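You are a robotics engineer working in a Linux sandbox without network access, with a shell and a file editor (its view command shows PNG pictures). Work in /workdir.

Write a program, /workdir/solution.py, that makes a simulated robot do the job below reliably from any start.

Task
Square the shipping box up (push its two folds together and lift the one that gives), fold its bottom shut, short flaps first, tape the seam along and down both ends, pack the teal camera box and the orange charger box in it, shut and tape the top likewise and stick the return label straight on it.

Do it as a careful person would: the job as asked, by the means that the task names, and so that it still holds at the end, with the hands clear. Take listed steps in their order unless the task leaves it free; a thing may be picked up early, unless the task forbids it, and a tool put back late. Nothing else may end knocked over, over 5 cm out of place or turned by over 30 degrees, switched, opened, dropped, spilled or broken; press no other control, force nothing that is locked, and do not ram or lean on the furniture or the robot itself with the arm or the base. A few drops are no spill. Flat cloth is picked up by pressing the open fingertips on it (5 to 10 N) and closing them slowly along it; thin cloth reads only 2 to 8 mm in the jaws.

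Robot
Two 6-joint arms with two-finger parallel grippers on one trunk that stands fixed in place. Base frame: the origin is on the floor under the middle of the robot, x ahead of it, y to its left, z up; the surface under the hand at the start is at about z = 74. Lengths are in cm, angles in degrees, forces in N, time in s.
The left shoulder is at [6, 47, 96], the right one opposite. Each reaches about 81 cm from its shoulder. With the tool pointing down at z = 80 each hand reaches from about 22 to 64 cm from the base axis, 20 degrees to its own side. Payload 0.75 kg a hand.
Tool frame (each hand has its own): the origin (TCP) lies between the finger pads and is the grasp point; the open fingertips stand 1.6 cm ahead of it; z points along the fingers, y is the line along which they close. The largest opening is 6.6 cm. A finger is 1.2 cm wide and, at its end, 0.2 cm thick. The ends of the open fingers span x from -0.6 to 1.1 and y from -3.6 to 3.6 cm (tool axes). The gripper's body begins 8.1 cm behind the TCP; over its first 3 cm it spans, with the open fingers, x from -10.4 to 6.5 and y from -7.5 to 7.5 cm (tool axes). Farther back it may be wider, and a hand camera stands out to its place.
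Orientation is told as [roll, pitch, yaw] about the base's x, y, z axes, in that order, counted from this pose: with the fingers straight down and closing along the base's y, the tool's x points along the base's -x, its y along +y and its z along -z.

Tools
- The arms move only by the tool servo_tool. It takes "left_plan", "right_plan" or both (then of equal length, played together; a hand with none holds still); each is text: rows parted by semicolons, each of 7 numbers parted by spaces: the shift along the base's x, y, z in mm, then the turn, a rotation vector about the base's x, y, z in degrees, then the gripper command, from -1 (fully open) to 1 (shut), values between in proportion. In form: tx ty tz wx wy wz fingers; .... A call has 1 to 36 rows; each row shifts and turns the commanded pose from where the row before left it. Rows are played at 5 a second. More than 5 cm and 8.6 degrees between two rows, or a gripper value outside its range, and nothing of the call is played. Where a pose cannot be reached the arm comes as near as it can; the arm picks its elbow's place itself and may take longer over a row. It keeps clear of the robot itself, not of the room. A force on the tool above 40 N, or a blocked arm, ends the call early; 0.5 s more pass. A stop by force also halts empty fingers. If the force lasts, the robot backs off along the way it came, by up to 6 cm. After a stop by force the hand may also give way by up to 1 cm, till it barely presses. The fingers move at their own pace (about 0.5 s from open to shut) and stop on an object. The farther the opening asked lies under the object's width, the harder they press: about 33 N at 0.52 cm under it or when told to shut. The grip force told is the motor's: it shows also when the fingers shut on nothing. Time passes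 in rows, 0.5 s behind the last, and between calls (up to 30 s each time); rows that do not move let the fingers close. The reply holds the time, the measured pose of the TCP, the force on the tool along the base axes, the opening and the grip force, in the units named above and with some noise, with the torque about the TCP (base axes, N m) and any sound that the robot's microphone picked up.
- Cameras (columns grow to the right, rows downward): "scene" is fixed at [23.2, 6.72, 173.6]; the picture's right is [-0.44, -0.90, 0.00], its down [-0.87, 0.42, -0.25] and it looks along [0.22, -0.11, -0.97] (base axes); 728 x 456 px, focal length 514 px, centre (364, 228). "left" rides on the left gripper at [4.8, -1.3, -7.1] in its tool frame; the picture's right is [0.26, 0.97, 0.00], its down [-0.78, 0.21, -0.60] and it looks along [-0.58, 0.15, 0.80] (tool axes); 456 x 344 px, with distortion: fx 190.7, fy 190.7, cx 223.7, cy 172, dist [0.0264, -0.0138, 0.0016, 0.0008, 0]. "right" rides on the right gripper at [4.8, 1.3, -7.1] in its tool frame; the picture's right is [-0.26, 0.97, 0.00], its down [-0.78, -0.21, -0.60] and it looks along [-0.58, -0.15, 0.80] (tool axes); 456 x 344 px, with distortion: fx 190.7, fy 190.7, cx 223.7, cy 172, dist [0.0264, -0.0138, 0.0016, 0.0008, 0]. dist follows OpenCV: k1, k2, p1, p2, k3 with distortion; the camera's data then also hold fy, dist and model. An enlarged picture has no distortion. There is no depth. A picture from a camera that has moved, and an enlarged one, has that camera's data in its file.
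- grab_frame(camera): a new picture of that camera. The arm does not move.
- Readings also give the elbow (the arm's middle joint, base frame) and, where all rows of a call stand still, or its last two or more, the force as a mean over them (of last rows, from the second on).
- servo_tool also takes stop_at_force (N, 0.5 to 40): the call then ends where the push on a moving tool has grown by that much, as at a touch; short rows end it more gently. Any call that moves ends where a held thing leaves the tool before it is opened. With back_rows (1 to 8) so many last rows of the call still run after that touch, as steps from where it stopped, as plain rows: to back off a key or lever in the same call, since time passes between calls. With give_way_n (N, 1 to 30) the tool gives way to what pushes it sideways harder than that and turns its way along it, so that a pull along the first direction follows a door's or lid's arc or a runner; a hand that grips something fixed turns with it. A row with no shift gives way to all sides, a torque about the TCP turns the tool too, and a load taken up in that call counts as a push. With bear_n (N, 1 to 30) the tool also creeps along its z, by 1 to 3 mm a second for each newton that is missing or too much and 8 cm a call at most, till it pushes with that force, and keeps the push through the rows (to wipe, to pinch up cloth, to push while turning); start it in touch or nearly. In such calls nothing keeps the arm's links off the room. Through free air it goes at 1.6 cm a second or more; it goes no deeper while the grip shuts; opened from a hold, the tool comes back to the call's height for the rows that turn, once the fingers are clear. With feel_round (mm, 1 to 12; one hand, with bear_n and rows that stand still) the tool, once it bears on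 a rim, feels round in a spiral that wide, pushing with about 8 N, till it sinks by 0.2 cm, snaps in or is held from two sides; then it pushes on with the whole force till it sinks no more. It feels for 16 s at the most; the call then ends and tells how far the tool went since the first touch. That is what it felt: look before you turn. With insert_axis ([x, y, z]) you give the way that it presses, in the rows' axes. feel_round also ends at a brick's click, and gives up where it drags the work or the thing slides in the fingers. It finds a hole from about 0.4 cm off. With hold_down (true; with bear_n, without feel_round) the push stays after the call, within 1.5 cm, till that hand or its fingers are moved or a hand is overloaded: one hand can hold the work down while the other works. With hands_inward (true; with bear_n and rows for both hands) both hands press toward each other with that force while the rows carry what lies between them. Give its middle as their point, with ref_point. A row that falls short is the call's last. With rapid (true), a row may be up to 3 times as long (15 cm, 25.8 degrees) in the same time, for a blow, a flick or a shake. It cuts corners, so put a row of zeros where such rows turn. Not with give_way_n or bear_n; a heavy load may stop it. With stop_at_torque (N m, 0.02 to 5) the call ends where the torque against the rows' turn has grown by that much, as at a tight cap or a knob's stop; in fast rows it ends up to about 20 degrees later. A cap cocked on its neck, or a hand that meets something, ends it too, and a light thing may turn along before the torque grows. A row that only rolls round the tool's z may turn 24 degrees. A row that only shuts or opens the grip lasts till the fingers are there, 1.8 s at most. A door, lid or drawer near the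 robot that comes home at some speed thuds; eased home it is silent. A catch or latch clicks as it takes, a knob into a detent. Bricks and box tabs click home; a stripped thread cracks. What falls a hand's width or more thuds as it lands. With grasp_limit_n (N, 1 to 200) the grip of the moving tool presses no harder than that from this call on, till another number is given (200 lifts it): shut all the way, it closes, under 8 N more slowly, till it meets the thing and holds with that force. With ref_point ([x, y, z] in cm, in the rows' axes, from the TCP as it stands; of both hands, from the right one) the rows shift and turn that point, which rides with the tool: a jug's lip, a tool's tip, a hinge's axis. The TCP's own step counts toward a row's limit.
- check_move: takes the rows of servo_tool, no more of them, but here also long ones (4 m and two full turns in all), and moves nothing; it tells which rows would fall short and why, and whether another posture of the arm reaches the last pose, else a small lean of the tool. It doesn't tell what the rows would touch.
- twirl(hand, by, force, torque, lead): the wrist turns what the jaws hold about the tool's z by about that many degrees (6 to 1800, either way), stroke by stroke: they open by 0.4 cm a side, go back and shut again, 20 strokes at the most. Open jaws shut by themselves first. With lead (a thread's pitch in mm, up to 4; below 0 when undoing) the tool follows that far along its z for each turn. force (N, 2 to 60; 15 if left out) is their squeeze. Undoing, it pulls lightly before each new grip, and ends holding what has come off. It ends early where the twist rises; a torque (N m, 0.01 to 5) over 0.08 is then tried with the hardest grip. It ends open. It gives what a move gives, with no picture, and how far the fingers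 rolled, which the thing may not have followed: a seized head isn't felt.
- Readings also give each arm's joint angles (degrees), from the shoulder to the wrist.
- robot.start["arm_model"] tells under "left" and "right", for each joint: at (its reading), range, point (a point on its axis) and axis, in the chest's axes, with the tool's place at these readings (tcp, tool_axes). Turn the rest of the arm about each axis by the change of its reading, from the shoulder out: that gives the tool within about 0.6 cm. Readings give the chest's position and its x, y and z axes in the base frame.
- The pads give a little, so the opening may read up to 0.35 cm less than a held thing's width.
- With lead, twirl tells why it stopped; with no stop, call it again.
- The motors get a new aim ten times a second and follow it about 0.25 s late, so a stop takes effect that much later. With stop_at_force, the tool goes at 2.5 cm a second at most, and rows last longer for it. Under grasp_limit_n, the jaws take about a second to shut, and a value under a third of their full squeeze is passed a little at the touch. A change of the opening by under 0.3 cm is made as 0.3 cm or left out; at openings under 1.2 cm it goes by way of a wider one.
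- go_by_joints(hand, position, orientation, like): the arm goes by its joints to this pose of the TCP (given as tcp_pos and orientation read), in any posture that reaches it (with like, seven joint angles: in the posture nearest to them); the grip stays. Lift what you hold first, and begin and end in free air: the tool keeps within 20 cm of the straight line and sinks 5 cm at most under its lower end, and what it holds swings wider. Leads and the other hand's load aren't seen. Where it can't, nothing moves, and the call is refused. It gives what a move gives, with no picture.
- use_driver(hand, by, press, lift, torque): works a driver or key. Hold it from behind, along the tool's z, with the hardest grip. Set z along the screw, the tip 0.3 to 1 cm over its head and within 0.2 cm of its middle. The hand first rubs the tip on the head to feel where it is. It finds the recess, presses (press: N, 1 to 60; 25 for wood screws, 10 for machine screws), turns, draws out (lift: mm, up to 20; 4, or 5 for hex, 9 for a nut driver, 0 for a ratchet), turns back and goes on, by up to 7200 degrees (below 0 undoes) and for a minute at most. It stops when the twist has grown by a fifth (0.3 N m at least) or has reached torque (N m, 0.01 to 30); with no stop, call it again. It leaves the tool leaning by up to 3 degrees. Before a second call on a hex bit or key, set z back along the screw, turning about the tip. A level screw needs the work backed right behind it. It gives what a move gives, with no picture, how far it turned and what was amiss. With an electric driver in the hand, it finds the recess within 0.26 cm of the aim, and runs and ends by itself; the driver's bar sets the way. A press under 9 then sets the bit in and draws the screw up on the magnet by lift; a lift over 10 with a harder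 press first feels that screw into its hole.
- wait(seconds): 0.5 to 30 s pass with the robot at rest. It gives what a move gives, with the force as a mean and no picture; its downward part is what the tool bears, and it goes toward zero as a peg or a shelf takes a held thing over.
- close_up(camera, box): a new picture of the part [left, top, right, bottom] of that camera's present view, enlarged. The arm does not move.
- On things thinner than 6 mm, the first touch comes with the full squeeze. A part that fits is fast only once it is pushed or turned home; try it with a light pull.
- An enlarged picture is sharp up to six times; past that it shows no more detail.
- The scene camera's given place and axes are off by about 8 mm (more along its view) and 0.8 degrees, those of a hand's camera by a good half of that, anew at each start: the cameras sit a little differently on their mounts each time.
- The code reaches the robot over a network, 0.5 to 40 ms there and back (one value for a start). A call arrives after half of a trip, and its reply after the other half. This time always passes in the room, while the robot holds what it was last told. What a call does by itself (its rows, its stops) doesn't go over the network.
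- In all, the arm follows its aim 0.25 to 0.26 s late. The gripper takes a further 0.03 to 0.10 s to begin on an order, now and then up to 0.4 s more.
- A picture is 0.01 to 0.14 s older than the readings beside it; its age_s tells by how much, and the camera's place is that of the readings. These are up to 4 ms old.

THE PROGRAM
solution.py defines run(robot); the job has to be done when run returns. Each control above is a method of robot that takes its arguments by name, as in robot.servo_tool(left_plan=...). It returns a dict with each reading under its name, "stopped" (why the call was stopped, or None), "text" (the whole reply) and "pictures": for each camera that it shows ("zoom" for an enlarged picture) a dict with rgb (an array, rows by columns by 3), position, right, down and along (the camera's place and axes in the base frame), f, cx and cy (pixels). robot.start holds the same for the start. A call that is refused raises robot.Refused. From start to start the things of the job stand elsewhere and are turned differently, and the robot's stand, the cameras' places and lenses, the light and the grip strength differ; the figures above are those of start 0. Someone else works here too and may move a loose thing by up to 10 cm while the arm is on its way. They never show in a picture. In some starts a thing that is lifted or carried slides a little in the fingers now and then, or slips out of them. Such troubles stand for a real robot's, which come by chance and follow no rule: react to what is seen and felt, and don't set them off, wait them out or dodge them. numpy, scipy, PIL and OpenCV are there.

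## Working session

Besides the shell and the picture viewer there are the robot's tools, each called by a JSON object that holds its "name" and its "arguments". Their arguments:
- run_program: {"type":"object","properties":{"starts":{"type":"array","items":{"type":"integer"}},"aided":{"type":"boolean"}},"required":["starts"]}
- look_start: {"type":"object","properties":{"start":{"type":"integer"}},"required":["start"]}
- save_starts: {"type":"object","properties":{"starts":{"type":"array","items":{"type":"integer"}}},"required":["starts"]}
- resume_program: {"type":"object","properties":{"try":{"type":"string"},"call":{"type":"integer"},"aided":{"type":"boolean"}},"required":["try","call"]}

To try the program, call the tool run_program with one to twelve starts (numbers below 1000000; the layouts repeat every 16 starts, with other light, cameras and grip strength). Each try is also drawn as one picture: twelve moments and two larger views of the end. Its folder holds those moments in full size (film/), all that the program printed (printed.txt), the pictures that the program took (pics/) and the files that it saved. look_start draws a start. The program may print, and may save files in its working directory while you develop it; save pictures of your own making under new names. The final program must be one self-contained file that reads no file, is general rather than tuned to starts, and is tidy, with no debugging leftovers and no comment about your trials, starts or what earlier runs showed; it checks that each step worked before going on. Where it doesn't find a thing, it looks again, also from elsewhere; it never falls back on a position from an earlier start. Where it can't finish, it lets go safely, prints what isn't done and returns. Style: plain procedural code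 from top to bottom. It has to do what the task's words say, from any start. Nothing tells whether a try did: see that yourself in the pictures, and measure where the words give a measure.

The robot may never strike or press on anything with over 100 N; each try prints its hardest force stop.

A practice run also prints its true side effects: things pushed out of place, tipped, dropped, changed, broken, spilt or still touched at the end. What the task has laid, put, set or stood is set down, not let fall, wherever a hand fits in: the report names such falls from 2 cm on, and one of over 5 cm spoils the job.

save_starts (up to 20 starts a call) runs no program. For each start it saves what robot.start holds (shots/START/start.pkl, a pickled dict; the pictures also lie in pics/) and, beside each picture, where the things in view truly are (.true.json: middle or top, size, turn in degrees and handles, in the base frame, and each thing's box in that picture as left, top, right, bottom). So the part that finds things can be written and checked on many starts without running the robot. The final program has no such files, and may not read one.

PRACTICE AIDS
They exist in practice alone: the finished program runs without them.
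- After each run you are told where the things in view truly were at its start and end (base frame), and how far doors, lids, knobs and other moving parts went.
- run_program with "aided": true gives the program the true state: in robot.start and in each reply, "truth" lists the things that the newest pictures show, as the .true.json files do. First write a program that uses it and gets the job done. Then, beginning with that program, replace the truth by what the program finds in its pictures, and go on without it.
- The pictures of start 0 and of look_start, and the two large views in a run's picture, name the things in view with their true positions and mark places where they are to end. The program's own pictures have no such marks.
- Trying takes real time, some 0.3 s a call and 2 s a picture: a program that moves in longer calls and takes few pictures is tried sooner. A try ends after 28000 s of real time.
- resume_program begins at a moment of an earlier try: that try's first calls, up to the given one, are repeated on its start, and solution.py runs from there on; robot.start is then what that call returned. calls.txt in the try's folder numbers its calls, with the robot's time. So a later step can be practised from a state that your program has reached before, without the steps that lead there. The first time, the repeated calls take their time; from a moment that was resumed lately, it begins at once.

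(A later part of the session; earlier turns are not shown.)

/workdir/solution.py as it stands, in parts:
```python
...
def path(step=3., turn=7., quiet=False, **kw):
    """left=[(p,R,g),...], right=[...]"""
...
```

```bash
cd /workdir; cat > dev/core.py <<'EOF'
import math

import cv2
import numpy as np
from scipy import ndimage, optimize
from scipy.spatial.transform import Rotation

HANDS = ('left', 'right')
SIDE = {'left': 1, 'right': -1}
X, Y, Z = np.eye(3)
DOWN = np.diag([-1., 1., -1.])
OPEN, SHUT = -1., 1.
TIP = 1.6                                   # fingertips ahead of the TCP
UPPER, FORE, WRIST, CRANK = 30.585, 30., 20., 11.23
LOWEST = np.array([-175, -104, 2, -175, -105, -175.])
HIGHEST = np.array([175, 70, 178, 175, 126, 175.])
FRICTION = np.array([.2, .48, .48, .2, .24, .2])     # degrees that a moving joint trails its aim
SAG = np.array([0, .02, .012, .02, .02, 0])          # degrees per cm of lever under gravity
S = {}                                      # what the program knows at the moment


# ---------------------------------------------------------------- geometry

def sin(a):
    return np.sin(np.radians(a))


def cos(a):
    return np.cos(np.radians(a))


def unit(v):
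    return np.array(v, float) / np.linalg.norm(v)


def wrap(a, period=360.):
    return (a + period / 2) % period - period / 2


def heading(a):
    return np.array([cos(a), sin(a), 0.])


def bearing(v):
    return math.degrees(math.atan2(v[1], v[0]))


def turn(axis, degrees):
    x, y, z = unit(axis)
    k = np.array([[0, -z, y], [z, 0, -x], [-y, x, 0]])
    return np.eye(3) + sin(degrees) * k + (1 - cos(degrees)) * k @ k


def turn_between(a, b):
    return Rotation.from_matrix(b @ a.T).as_rotvec(degrees=True)


def tool(z, x=None, y=None):
    """Tool axes with the fingers along z, and the tool's x or y as near as can be to the one given."""
    z = unit(z)
    if x is None:
        x = np.cross(y, z)
    x = unit(x - z * (np.array(x) @ z))
    return np.column_stack([x, np.cross(z, x), z])


def at_tip(point, axes):
    return np.array(point, float) - TIP * axes[:, 2]


def gap(width):
    return 1 - 2 * width / 6.6


# ---------------------------------------------------------------- arms

def chain(hand, q):
    """Joint points, joint axes, TCP and tool axes at these joint angles."""
    s = SIDE[hand]
    shoulder = S['shoulder'][hand]
    m = turn(Z, -s * q[0])
    axes = [-s * Z, m[:, 1], m[:, 1]]
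    elbow = shoulder + UPPER * m @ [sin(q[1] + CRANK), 0, cos(q[1] + CRANK)]
    m = m @ turn(Y, q[1] + q[2])
    axes.append(-s * m[:, 2])
    wrist = elbow + FORE * m[:, 2]
    m = m @ turn(Z, -s * q[3])
    axes.append(m[:, 1])
    m = m @ turn(Y, q[4])
    axes.append(-s * m[:, 2])
    m = m @ turn(Z, -s * q[5])
    return np.array([shoulder, shoulder, elbow, wrist, wrist, wrist]), np.array(axes), wrist + WRIST * m[:, 2], m


def solve(hand, pos, axes, near=None):
    """Joint angles for a pose (the posture nearest to near), or None where it is out of reach."""
    s = SIDE[hand]
    d = pos - WRIST * axes[:, 2] - S['shoulder'][hand]
    reach = np.linalg.norm(d)
    if reach > UPPER + FORE - .1:
        return None
    slope = math.degrees(math.acos(d[2] / reach))
    q1 = slope - CRANK - math.degrees(math.acos((UPPER ** 2 + reach ** 2 - FORE ** 2) / (2 * UPPER * reach)))
    q2 = slope - q1 + math.degrees(math.acos((FORE ** 2 + reach ** 2 - UPPER ** 2) / (2 * FORE * reach)))
    m = (turn(Z, bearing(d)) @ turn(Y, q1 + q2)).T @ axes
    q3, q4, q5 = -s * bearing(m[:, 2]), math.degrees(math.acos(np.clip(m[2, 2], -1, 1))), -s * bearing([-m[2, 0], m[2, 1]])
    q = np.array([-s * bearing(d), q1, q2, q3, q4, q5])
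    other = np.array([q[0], q1, q2, wrap(q3 + 180), -q4, wrap(q5 + 180)])
    return other if near is not None and np.abs(other - near).sum() < np.abs(q - near).sum() else q


def joints(hand):
    return np.delete(np.array(S['now'][hand + '_joint angles'], float), 2)


def pose(hand):
    """The TCP and the tool axes as they are read."""
    now = S['now']
    return (np.array(now[hand + '_tcp_pos'], float),
            Rotation.from_euler('xyz', now[hand + '_orientation'], degrees=True).as_matrix() @ DOWN)


def call(name, **arguments):
    reply = getattr(S['robot'], name)(**arguments)
    if 'left_tcp_pos' in reply:
        S['now'] = reply
    return reply


def aim_for(hand, pos, axes):
    """The command that brings a soft arm to this pose: ahead by the joints' friction, above by their sag."""
    last = S['joints'][hand]
    q = solve(hand, pos, axes, last)
    if q is None:
        return pos, axes
    S['joints'][hand] = q
    S['lead'][hand] = np.clip(S['lead'][hand] + 3 * (q - last), -FRICTION, FRICTION)
    points, joint_axes, tcp, _ = chain(hand, q)
    lever = -np.cross(joint_axes, tcp - points)[:, 2]
    return chain(hand, q + S['lead'][hand] - SAG * lever)[2:]


def resync(hand):
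    """After a stop the commanded pose is the one that is read."""
    S['aim'][hand] = S['goal'][hand] = pose(hand)
    S['joints'][hand] = joints(hand)
    S['lead'][hand] = np.zeros(6)


def row_to(hand, pos, axes, grip):
    aim = aim_for(hand, pos, axes)
    shift, twist = aim[0] - S['aim'][hand][0], turn_between(S['aim'][hand][1], aim[1])
    part = min(1., 4.95 / max(np.linalg.norm(shift), 1e-9), 8.5 / max(np.linalg.norm(twist), 1e-9))
    S['aim'][hand] = (S['aim'][hand][0] + part * shift,
                      Rotation.from_rotvec(part * twist, degrees=True).as_matrix() @ S['aim'][hand][1])
    S['goal'][hand], S['grip'][hand] = (pos, axes), grip
    return ' '.join('%.3f' % v for v in (*(10 * part * shift), *(part * twist), grip))


def move(step=3.5, twist=7., left=None, right=None, **options):
    """Take one hand or both through lists of (TCP, axes, grip); what is None or left out stays as it is."""
    ways = {hand: way for hand, way in zip(HANDS, (left, right)) if way}
    last = {hand: (*S['goal'][hand], S['grip'][hand]) for hand in ways}
    rows = []
    for i in range(max(len(way) for way in ways.values())):
        ends, count = {}, 1
        for hand, way in ways.items():
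            given = (*way[min(i, len(way) - 1)], None, None)
            ends[hand] = [old if new is None else new for old, new in zip(last[hand], given)]
            count = max(count, np.linalg.norm(ends[hand][0] - last[hand][0]) / step,
                        np.linalg.norm(turn_between(last[hand][1], ends[hand][1])) / twist)
        count = math.ceil(count - 1e-6)
        for k in range(1, count + 1):
            rows.append({hand: (last[hand][0] + (end[0] - last[hand][0]) * k / count,
                                Rotation.from_rotvec(turn_between(last[hand][1], end[1]) * k / count,
                                                     degrees=True).as_matrix() @ last[hand][1], end[2])
                         for hand, end in ends.items()})
        last = ends
    for first in range(0, len(rows), 36):
        reply = call('servo_tool', **{hand + '_plan': ';'.join(row_to(hand, *row[hand]) for row in rows[first:first + 36])
                                      for hand in ways}, **options)
        if reply['stopped']:
            for hand in ways:
                resync(hand)
            break
    return reply


def go(hand, pos=None, axes=None, grip=None, **options):
    return move(**{hand: [(pos, axes, grip)]}, **options)


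def shift(hand, by, **options):
    return go(hand, S['goal'][hand][0] + by, **options)


def set_grip(hand, grip, rows=3, **options):
    return move(**{hand: [(None, None, grip)] * rows}, **options)


def swing(hand, pos, axes, like=None):
    """Go by the joints, in free air."""
    q = solve(hand, pos, axes, like)
    S['joints'][hand], S['lead'][hand] = q, np.zeros(6)
    aim = aim_for(hand, pos, axes)
    reply = call('go_by_joints', hand=hand, position=aim[0].tolist(), like=np.insert(q, 2, 0).tolist(),
                 orientation=Rotation.from_matrix(aim[1] @ DOWN).as_euler('xyz', degrees=True).tolist())
    S['aim'][hand], S['goal'][hand] = aim, (pos, axes)
    if reply['stopped']:
        resync(hand)
    return reply


def begin(robot):
    start = robot.start
    S.update(robot=robot, now=start, aim={}, goal={}, joints={}, lead={}, grip=dict.fromkeys(HANDS, OPEN))
    S['shoulder'] = {hand: np.array(start['chest position']) + start['arm_model'][hand]['point'][1] for hand in HANDS}
    S['scene'] = start['pictures']['scene']
    for hand in HANDS:
        resync(hand)
EOF
cat > dev/dbg.py <<'EOF'
# ---- development helpers
import json, pickle, os, builtins, time
np.set_printoptions(precision=2, suppress=True, linewidth=200)
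D = {'n': 0, 'verbose': True}
def print(*a, **k):
    with open('log.txt', 'a') as f: builtins.print(*a, file=f, **k)
_call = call
def call(name, **kw):
    r = _call(name, **kw); D['n'] += 1; D['last'] = r
    if 'truth' in r: D['truth'] = {t['name']: t for t in r['truth']}
    if 'left_tcp_pos' in r:
        with open('data.jsonl', 'a') as f:
            f.write(json.dumps({'n': D['n'], 'name': name, 'kw': {k: v for k, v in kw.items() if 'plan' not in k}, 'aim': {h: [S['aim'][h][0].tolist(), S['aim'][h][1].tolist()] for h in HANDS},
                                'goal': {h: [np.array(S['goal'][h][0]).tolist(), S['goal'][h][1].tolist()] for h in HANDS}, 'r': {k: v for k, v in r.items() if k not in ('pictures',)}})+'\n')
        for l in r['text'].split('\n'):
            if not l.startswith(('left', 'right', 'chest', 'clock', 'stops so')): print(f"[{D['n']}] >>", l[:130])
    for c, pic in r.get('pictures', {}).items():
        nm = f"p{D['n']:03d}_{'z' if c == 'zoom' else ''}{kw.get('camera', c)[0]}"
        cv2.imwrite(nm+'.png', pic['rgb'][..., ::-1])
        json.dump({**{k: (v.tolist() if hasattr(v, 'tolist') else v) for k, v in pic.items() if k != 'rgb'}, 'truth': r.get('truth'), 'now': {k: v for k, v in S['now'].items() if k.startswith(('left_', 'right_'))}}, open(nm+'.json', 'w'))
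    return r
def f1(v, n=1): return ' '.join(f'{x:.{n}f}' for x in v)
def show(hands=HANDS, tag=''):
    r = S['now']
    for h in ([hands] if isinstance(hands, str) else hands):
        p, R = pose(h); c, Rc = S['goal'][h]
        print(f"[{D['n']}]{tag} {h[0].upper()} p={f1(p)} e={f1(p-c)} eR={f1(turn_between(Rc, R), 0)} F={f1(r[h+'_contact_force'], 0)} w={r[h+'_width']}")
def truth(): return D.get('truth', {})
def tr(tag=''):
    T = truth(); s = ''
    if 'shipping box' in T:
        t = T['shipping box']; s += f"c={f1(t['centre'])} yaw={t['yaw']:.0f} tilt={t['tilt']}"
    ab = {'left': 'L', 'right': 'R', 'front': 'F', 'back': 'K', 'wall': 'w', 'top': 't', 'bottom': 'b', 'flap': ''}
    s += ' '+' '.join(sorted((''.join(ab[w] for w in n.split()[2:])[::-1]+f"={t['now']:.0f}") for n, t in T.items() if 'now' in t and abs(t['now']) >= .5))
    print(f"[{D['n']}] T{tag}", s)
def mark(tag='end'):
    pickle.dump(({k: v for k, v in S.items() if k != 'robot'}, {k: v for k, v in D.items() if k != 'last'}), open(f'state_{tag}.pkl', 'wb'))
    print('MARK', tag, D['n'], 't=', S['now']['clock'])
def init(robot):
    if RESUME:
        s, d = pickle.load(open(RESUME, 'rb')); S.update(s); D.update(d); S['robot'] = robot
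        if 'truth' in robot.start: D['truth'] = {t['name']: t for t in robot.start['truth']}
    else:
        begin(robot); D['truth'] = {t['name']: t for t in robot.start.get('truth', [])}
def sync():
    for h in HANDS: swing(h, pose(h)[0]+[0, SIDE[h]*2, 1], DOWN)
def snap(cam='scene'): return call('grab_frame', camera=cam)['pictures'][cam]
def dproject(pic, P):
    d = np.array(P, float)-pic['position']
    return np.stack([d@pic['right']/(d@pic['along'])*pic['f']+pic['cx'], d@pic['down']/(d@pic['along'])*pic['f']+pic['cy']], -1)
def campic(cam):
    if cam == 'scene': return S['scene']
    p, R = pose(cam); s = 1 if cam == 'right' else -1
    return {'position': p+R@[4.8, 1.3*s, -7.1], 'right': R@[-.26*s, .97, 0], 'down': R@[-.78, -.21*s, -.6], 'along': R@[-.58, -.15*s, .8], 'f': 190.7, 'cx': 223.7, 'cy': 172}
def zoom(cam, P, rad):
    pic = campic(cam); u, v = dproject(pic, P); s = rad*pic['f']/((np.array(P)-pic['position'])@pic['along'])
    W, H = (728, 456) if cam == 'scene' else (456, 344)
    b = [max(0, u-s*W/H), max(0, v-s), min(W, u+s*W/H), min(H, v+s)]
    try: return call('close_up', camera=cam, box=[int(x) for x in b])['pictures']['zoom']
    except S['robot'].Refused as e: D['n'] += 1; print('zoom refused', e)
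EOF
cat > build.py <<'EOF'
#!/usr/bin/env python3
"""build.py exp.py [try tag]  -> solution.py = libs + dbg + exp ; prints try and call for resume_program"""
import sys,re,pickle,glob,os
exp=open(sys.argv[1]).read(); res='None'
if len(sys.argv)>2:
    d=sorted(glob.glob(f'runs/{sys.argv[2]}*'))[0]; f=os.path.abspath(f"{d}/state_{sys.argv[3] if len(sys.argv)>3 else 'end'}.pkl")
    print('RESUME',d.split('/')[1],'call',pickle.load(open(f,'rb'))[1]['n']); res=repr(f)
libs=re.search(r'#LIBS (.*)',exp); libs=libs.group(1).split() if libs else ['core']
open('solution.py','w').write("\n\n".join(open(f'dev/{l}.py').read() for l in libs+['dbg'])+'\nRESUME='+res+'\n'+exp)
compile(open('solution.py').read(),'solution.py','exec')
EOF
cat > l <<'EOF'
#!/bin/bash
d=$(ls -d /workdir/runs/$1* | head -1); cut -c1-${2:-200} $d/log.txt; tail -12 $d/printed.txt
EOF
cat > dev/e6.py <<'EOF'
def run(robot):
    init(robot); sync()
    yaw=-97; u=-heading(yaw); v=np.cross(u,Z); c=np.array([41.9,-8.3,74])+v*4.5
    RL=tool(-u*sin(30)-Z*cos(30),x=-v); RR=tool(-Z,x=-v)
    L=c+u*2; E=c-u*19.5-v*13.1
    move(left=[(at_tip(L+Z*8,RL),RL,1)],right=[(at_tip(E-v*2+Z*8,RR),RR,-1)]); show()
    move(left=[(at_tip(L+Z*0,RL),RL,1)],right=[(at_tip(E-v*2-Z*.3,RR),RR,-1)],step=1); show()
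    go('right',pose('right')[0]+Z*.3); show('right')
    shift('right',v*2.2,step=.5); show('right'); tr()
    p0=S['goal']['right'][0]
    for a in (10,20,35,50,65,80):
        go('right',p0+v*8*(1-cos(a))+Z*(8*sin(a)),step=.5); show('right'); tr()
    zoom('scene',c-u*8+Z*5,22)
    shift('right',-v*7+Z*2,step=1); tr()
    for k in range(3): call('wait',seconds=3); tr()
    zoom('scene',c-u*8+Z*5,22)
    mark()
EOF
python3 build.py dev/e6.py
```

```text
(no output)
```

{"name": "run_program", "arguments": {"starts": [11], "aided": true}}

```text
start 11: the program ran to its end; ended at 29 s after 18 calls; force stops 0; side effects: none; picture: runs/014_start11/film.png
truly, at the start (base frame, cm): teal camera box middle [47.7, 18.7, 76.1], turned -63.0 degrees; shipping box inside top [41.9, -8.3, 82.3], turned -97.0 degrees; orange charger box middle [32.6, 12.3, 75.7], turned 81.0 degrees; return label middle [58.9, 12.5, 81.5], turned -90.0 degrees; shipping box left bottom flap middle [38.1, -4.8, 74.8], turned to 0.0 degrees (shut 90.0, open 0.0); shipping box front bottom flap middle [37.3, -7.7, 74.2], turned to 0.0 degrees (shut 90.0, open 0.0); shipping box back bottom flap middle [35.3, -23.6, 75.1], turned to 0.0 degrees (shut 90.0, open 0.0); shipping box left wall middle [46.8, -5.9, 74.8], turned to 2.0 degrees (shut 90.0, open 0.0); shipping box back wall middle [44.3, -24.7, 75.1], turned to 178.0 degrees (shut 90.0, open 0.0); shipping box left top flap middle [55.4, -7.0, 74.8], turned to 0.0 degrees (shut 90.0, open 0.0); shipping box front top flap middle [55.4, -10.0, 74.2], turned to 0.0 degrees (shut 90.0, open 0.0); shipping box back top flap middle [53.4, -25.9, 75.1], turned to 0.0 degrees (shut 90.0, open 0.0); label feeder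 middle [61.5, 12.5, 77.7], turned -90.0 degrees
truly, at the end (base frame, cm): teal camera box middle [47.7, 18.7, 76.1], turned -63.0 degrees; shipping box inside top [41.9, -8.3, 82.3], turned -97.0 degrees; orange charger box middle [32.6, 12.3, 75.7], turned 81.0 degrees; return label middle [58.9, 12.5, 81.5], turned -90.0 degrees; shipping box left wall middle [46.8, -5.9, 74.8], turned to 2.0 degrees (shut 90.0, open 0.0); shipping box left bottom flap middle [38.1, -4.8, 74.8], turned to 0.0 degrees (shut 90.0, open 0.0); shipping box left top flap middle [55.4, -7.0, 74.8], turned to 0.0 degrees (shut 90.0, open 0.0); shipping box front bottom flap middle [37.3, -7.7, 74.2], turned to 0.0 degrees (shut 90.0, open 0.0); shipping box front top flap middle [55.4, -10.0, 74.2], turned to 0.0 degrees (shut 90.0, open 0.0); shipping box back bottom flap middle [35.3, -23.6, 75.1], turned to 0.0 degrees (shut 90.0, open 0.0); shipping box back wall middle [44.3, -24.7, 75.1], turned to 178.0 degrees (shut 90.0, open 0.0); shipping box back top flap middle [53.4, -25.9, 75.1], turned to 0.0 degrees (shut 90.0, open 0.0); label feeder middle [61.5, 12.5, 77.7], turned -90.0 degrees; shipping box leaflet middle [78.5, -20.5, 87.3], turned -90.0 degrees; red tape gun middle [49.5, -55.5, 76.9], turned 10.0 degrees
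truly, parts that move: shipping box left bottom flap turns from 90 (shut) to 0 (open) degrees: 0 at the start, 0 to 0 on the way, 0 at the end; shipping box front bottom flap turns from 90 (shut) to 0 (open) degrees: 0 at the start, 0 to 0 on the way, 0 at the end; shipping box back bottom flap turns from 90 (shut) to 0 (open) degrees: 0 at the start, 0 to 0 on the way, 0 at the end; shipping box left wall turns from 90 (shut) to 0 (open) degrees: 2 at the start, 2 to 2 on the way, 2 at the end; shipping box back wall turns from 90 (shut) to 0 (open) degrees: 178 at the start, 178 to 178 on the way, 178 at the end; shipping box left top flap turns from 90 (shut) to 0 (open) degrees: 0 at the start, 0 to 0 on the way, 0 at the end; shipping box front top flap turns from 90 (shut) to 0 (open) degrees: 0 at the start, 0 to 0 on the way, 0 at the end; shipping box back top flap turns from 90 (shut) to 0 (open) degrees: 0 at the start, 0 to 0 on the way, 0 at the end
```

```bash
cd /workdir; ./l 014; ./m 014 2 .8
```

```text
[3] L p=46.8 -5.8 83.4 e=0.1 0.3 0.1 eR=0 0 0 F=-11 11 1 w=0.0
[3] R p=29.1 -26.5 83.5 e=0.1 -0.1 -0.0 eR=-0 0 -0 F=1 1 4 w=6.59
[4] L p=46.7 -5.8 78.2 e=-0.0 0.2 2.8 eR=-0 0 0 F=-8 7 4 w=0.0
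[4] R p=29.0 -26.5 77.1 e=-0.0 -0.2 1.8 eR=-0 0 -0 F=2 2 5 w=6.59
[5] R p=28.9 -26.8 78.8 e=-0.1 -0.3 1.5 eR=-0 0 0 F=4 4 -5 w=6.59
[6] R p=31.1 -26.9 79.2 e=-0.0 -0.1 1.8 eR=-0 0 0 F=-6 -5 2 w=6.59
[6] T  wK=178 wL=2
[7] R p=31.2 -26.9 80.4 e=-0.1 -0.1 1.7 eR=-0 0 0 F=-1 0 -7 w=6.59
[7] T  wK=178 wL=2
[8] R p=31.6 -27.0 81.8 e=-0.1 -0.1 1.7 eR=-0 0 0 F=-1 -0 -7 w=6.59
[8] T  wK=178 wL=2
[9] R p=32.5 -27.1 83.5 e=-0.1 -0.1 1.6 eR=-0 0 0 F=-1 -0 -8 w=6.59
[9] T  wK=178 wL=2
[10] R p=34.0 -27.2 85.2 e=0.0 -0.0 1.7 eR=-0 0 0 F=-0 -0 -7 w=6.59
[10] T  wK=178 wL=2
[11] R p=35.6 -27.4 86.3 e=-0.1 0.0 1.7 eR=-0 0 -0 F=-8 -4 -0 w=6.59
[11] T  wK=178 wL=2
[12] R p=37.7 -27.6 87.0 e=-0.0 -0.0 1.8 eR=-0 0 -0 F=-8 -6 0 w=6.59
[12] T  wK=178 wL=2
[14] T  wK=178 wL=2
[15] T  wK=178 wL=2
[16] T  wK=178 wL=2
[17] T  wK=178 wL=2
MARK end 18 t= 29.3
```

View /workdir/pics/m.png

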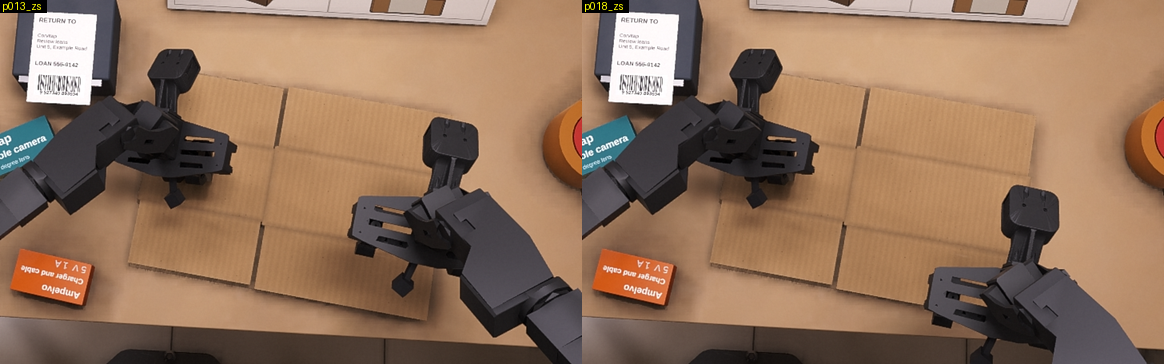

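```bash
cd /workdir; python3 -c "
import json
D=[json.loads(l) for l in open('runs/014_start11/data.jsonl')]
print(D[3]['r']['text']); print(D[3]['aim'],D[2]['aim'])"
```

```text
clock: 6.2
left_tcp_pos: [46.7, -5.82, 78.23]
left_orientation: [-30.2, 0.0, -6.8]
left_contact_force: [-8.2, 7.1, 3.5]
left_wrist_torque: [0.14, -0.04, -0.06]
left_width: 0.0
left_grasp_force: 25.7
left_joint angles: [45.6, 70.8, 0.0, 28.3, 26.0, 63.4, 30.6]
left_elbow: [27.21, 25.3, 100.2]
left hand out of reach, approached as far as the arm can: row 7 (row 7: joint 2 at its end (1 is at the shoulder); short by 0.7 cm and 1.0 degrees)
right_tcp_pos: [28.98, -26.54, 77.06]
right_orientation: [-0.2, 0.2, -7.1]
right_contact_force: [1.7, 2.3, 5.4]
right_wrist_torque: [-0.15, 0.19, -0.01]
right_width: 6.59
right_grasp_force: 0.1
right_joint angles: [41.6, 18.4, 0.0, 129.9, 0.1, 31.9, 48.6]
right_elbow: [17.3, -36.91, 122.59]
left joints allow a turn about the tool's z of: [200.0, -140.0]
right joints allow a turn about the tool's z of: [120.0, -220.0]
chest position: [0.0, 0.0, 96.0]
chest axes: [[1.0, 0.0, 0.0], [0.0, 1.0, 0.0], [0.0, 0.0, 1.0]]
{'left': [[47.36667370951921, -6.519124913552433, 77.03183982583644], [[-0.9927218666619917, 0.113845547850934, -0.03927450426994989], [0.11752697704630453, 0.8446603354144873, -0.5222416370262366], [-0.026281269327926945, -0.5230565065191395, -0.8518927079571149]]], 'right': [[29.016139809640137, -26.495207377016744, 75.3092807554203], [[-0.9925451317992366, 0.12186818264759654, 0.001519012774081517], [0.12187025196977418, 0.9925451175368603, 0.0013532695830756937], [-0.0013427682076690322, 0.0015283036062163778, -0.9999979306286727]]]} {'left': [[47.0961437683467, -6.29616548904551, 84.99136953280785], [[-0.9930915299821932, 0.10787243805790045, -0.04618170833858782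], [0.1161447609415612, 0.8475457103536791, -0.5178577636445219], [-0.016721470732371707, -0.5196439222857534, -0.8542192847553983]]], 'right': [[29.036813121810507, -26.47678978039152, 83.5909402314394], [[-0.9925444434882011, 0.12186739923000267, 0.0019658854524118043], [0.12187086517751236, 0.9925444195998724, 0.0017513828928584912], [-0.0017377921571553308, 0.0019779095196522946, -0.9999965339701687]]]}
```

```bash
cd /workdir; python3 - <<'EOF'
s=open('dev/core.py').read()
s=s.replace("""        if reply['stopped']:
            for hand in ways:
                resync(hand)
            break
""","""        if reply['stopped'] or 'out of reach' in reply['text']:
            for hand in ways:
                resync(hand)
            break
""")
open('dev/core.py','w').write(s)
s=open('dev/dbg.py').read()
s=s.replace("if not l.startswith(('left', 'right', 'chest', 'clock', 'stops so'))","if not l.startswith(('left_', 'right_', 'left joints', 'right joints', 'chest', 'clock', 'stops so'))").replace('l[:130]','l[:170]')
open('dev/dbg.py','w').write(s)
EOF
sed -i 's/yaw=-97/yaw=-107/; s/\[41.9,-8.3,74\]/[41.5,0.2,74]/' dev/e6.py; python3 build.py dev/e6.py
```

```text
(no output)
```

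{"name": "run_program", "arguments": {"starts": [5], "aided": true}}

```text
start 5: the program ran to its end; ended at 30 s after 18 calls; force stops 0; side effects: parcel left is still touched; picture: runs/015_start5/film.png
truly, at the start (base frame, cm): teal camera box middle [47.9, 23.3, 76.1], turned 136.0 degrees; shipping box inside top [41.5, 0.2, 82.3], turned -107.0 degrees; orange charger box middle [35.1, 18.8, 75.7], turned -146.0 degrees; return label middle [62.1, 21.7, 81.5], turned -84.0 degrees; shipping box back bottom flap middle [32.3, -13.8, 75.1], turned to 0.0 degrees (shut 90.0, open 0.0); shipping box front bottom flap middle [37.0, 1.5, 74.2], turned to 0.0 degrees (shut 90.0, open 0.0); shipping box back wall middle [41.0, -16.4, 75.1], turned to 178.0 degrees (shut 90.0, open 0.0); shipping box left bottom flap middle [38.3, 4.3, 74.8], turned to 0.0 degrees (shut 90.0, open 0.0); shipping box left wall middle [46.6, 1.7, 74.8], turned to 2.0 degrees (shut 90.0, open 0.0); shipping box back top flap middle [49.8, -19.1, 75.1], turned to 0.0 degrees (shut 90.0, open 0.0); shipping box front top flap middle [54.5, -3.8, 74.2], turned to 0.0 degrees (shut 90.0, open 0.0); shipping box left top flap middle [55.0, -0.8, 74.8], turned to 0.0 degrees (shut 90.0, open 0.0); label feeder middle [64.7, 22.0, 77.7], turned -84.0 degrees
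truly, at the end (base frame, cm): teal camera box middle [47.9, 23.3, 76.1], turned 136.0 degrees; shipping box inside top [41.9, -0.3, 82.3], turned -107.0 degrees; orange charger box middle [35.1, 18.8, 75.7], turned -146.0 degrees; return label middle [62.1, 21.7, 81.5], turned -84.0 degrees; shipping box left wall middle [47.0, 1.3, 74.8], turned to 2.0 degrees (shut 90.0, open 0.0); shipping box left bottom flap middle [38.7, 3.8, 74.8], turned to 0.0 degrees (shut 90.0, open 0.0); shipping box left top flap middle [55.4, -1.3, 74.8], turned to 0.0 degrees (shut 90.0, open 0.0); shipping box front bottom flap middle [37.4, 1.0, 74.2], turned to 0.0 degrees (shut 90.0, open 0.0); shipping box front top flap middle [54.9, -4.3, 74.2], turned to 0.0 degrees (shut 90.0, open 0.0); shipping box back bottom flap middle [32.8, -14.3, 75.2], turned to -1.3 degrees (shut 90.0, open 0.0); shipping box back wall middle [41.6, -16.9, 75.1], turned to 178.0 degrees (shut 90.0, open 0.0); shipping box back top flap middle [50.3, -19.6, 75.1], turned to 0.0 degrees (shut 90.0, open 0.0); label feeder middle [64.7, 22.0, 77.7], turned -84.0 degrees; shipping box leaflet middle [78.1, -14.4, 87.3], turned -90.0 degrees; red tape gun middle [48.9, -42.8, 76.9], turned -9.0 degrees
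truly, parts that move: shipping box back bottom flap turns from 90 (shut) to 0 (open) degrees: 0 at the start, -1.3 to 0.5 on the way, -1.3 at the end; shipping box front bottom flap turns from 90 (shut) to 0 (open) degrees: 0 at the start, 0 to 0 on the way, 0 at the end; shipping box back wall turns from 90 (shut) to 0 (open) degrees: 178 at the start, 178 to 178 on the way, 178 at the end; shipping box left bottom flap turns from 90 (shut) to 0 (open) degrees: 0 at the start, 0 to 0 on the way, 0 at the end; shipping box left wall turns from 90 (shut) to 0 (open) degrees: 2 at the start, 2 to 2 on the way, 2 at the end; shipping box back top flap turns from 90 (shut) to 0 (open) degrees: 0 at the start, 0 to 0 on the way, 0 at the end; shipping box front top flap turns from 90 (shut) to 0 (open) degrees: 0 at the start, 0 to 0 on the way, 0 at the end; shipping box left top flap turns from 90 (shut) to 0 (open) degrees: 0 at the start, 0 to 0 on the way, 0 at the end
```

```bash
cd /workdir; ./l 015; ./m 015 2 .8
```

```text
[3] L p=46.5 1.5 83.7 e=-0.2 -0.0 0.3 eR=-0 -0 -0 F=-14 11 1 w=0.0
[3] R p=25.6 -15.5 83.6 e=-0.1 -0.1 0.0 eR=-0 0 -0 F=2 1 4 w=6.6
[4] L p=46.7 1.1 76.7 e=0.1 -0.5 1.4 eR=-1 -0 -0 F=-11 12 12 w=0.0
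[4] R p=25.4 -15.4 75.3 e=-0.2 -0.1 0.0 eR=-0 0 0 F=0 1 4 w=6.6
[5] R p=25.2 -15.7 75.3 e=-0.2 -0.2 -0.3 eR=-1 0 -0 F=3 4 -7 w=6.6
[6] R p=27.2 -15.9 75.6 e=-0.3 0.2 -0.0 eR=-0 0 -0 F=-8 -8 5 w=6.6
[6] T  bK=0 wK=178 wL=2
[7] R p=27.6 -16.0 76.8 e=-0.0 0.1 -0.2 eR=-0 0 0 F=2 1 -7 w=6.6
[7] T  bK=-1 wK=178 wL=2
[8] R p=27.9 -16.2 78.2 e=-0.1 0.0 -0.2 eR=-0 0 0 F=-1 0 -8 w=6.6
[8] T  bK=-1 wK=178 wL=2
[9] R p=28.9 -16.5 80.0 e=-0.1 -0.0 -0.2 eR=-0 0 0 F=0 -1 -7 w=6.6
[9] T  bK=-1 wK=178 wL=2
[10] R p=30.1 -16.9 81.7 e=-0.1 0.0 -0.1 eR=-0 0 -0 F=-1 0 -7 w=6.6
[10] T  bK=-1 wK=178 wL=2
[11] R p=32.1 -17.5 82.8 e=0.1 -0.0 -0.1 eR=-0 0 -0 F=0 1 -7 w=6.6
[11] T  bK=-1 wK=178 wL=2
[12] R p=33.9 -17.9 83.7 e=0.0 0.1 0.1 eR=-0 0 0 F=-6 -6 0 w=6.6
[12] T  bK=-1 wK=178 wL=2
[14] T  bK=-1 wK=178 wL=2
[15] T  bK=-1 wK=178 wL=2
[16] T  bK=-1 wK=178 wL=2
[17] T  bK=-1 wK=178 wL=2
MARK end 18 t= 30.3
```

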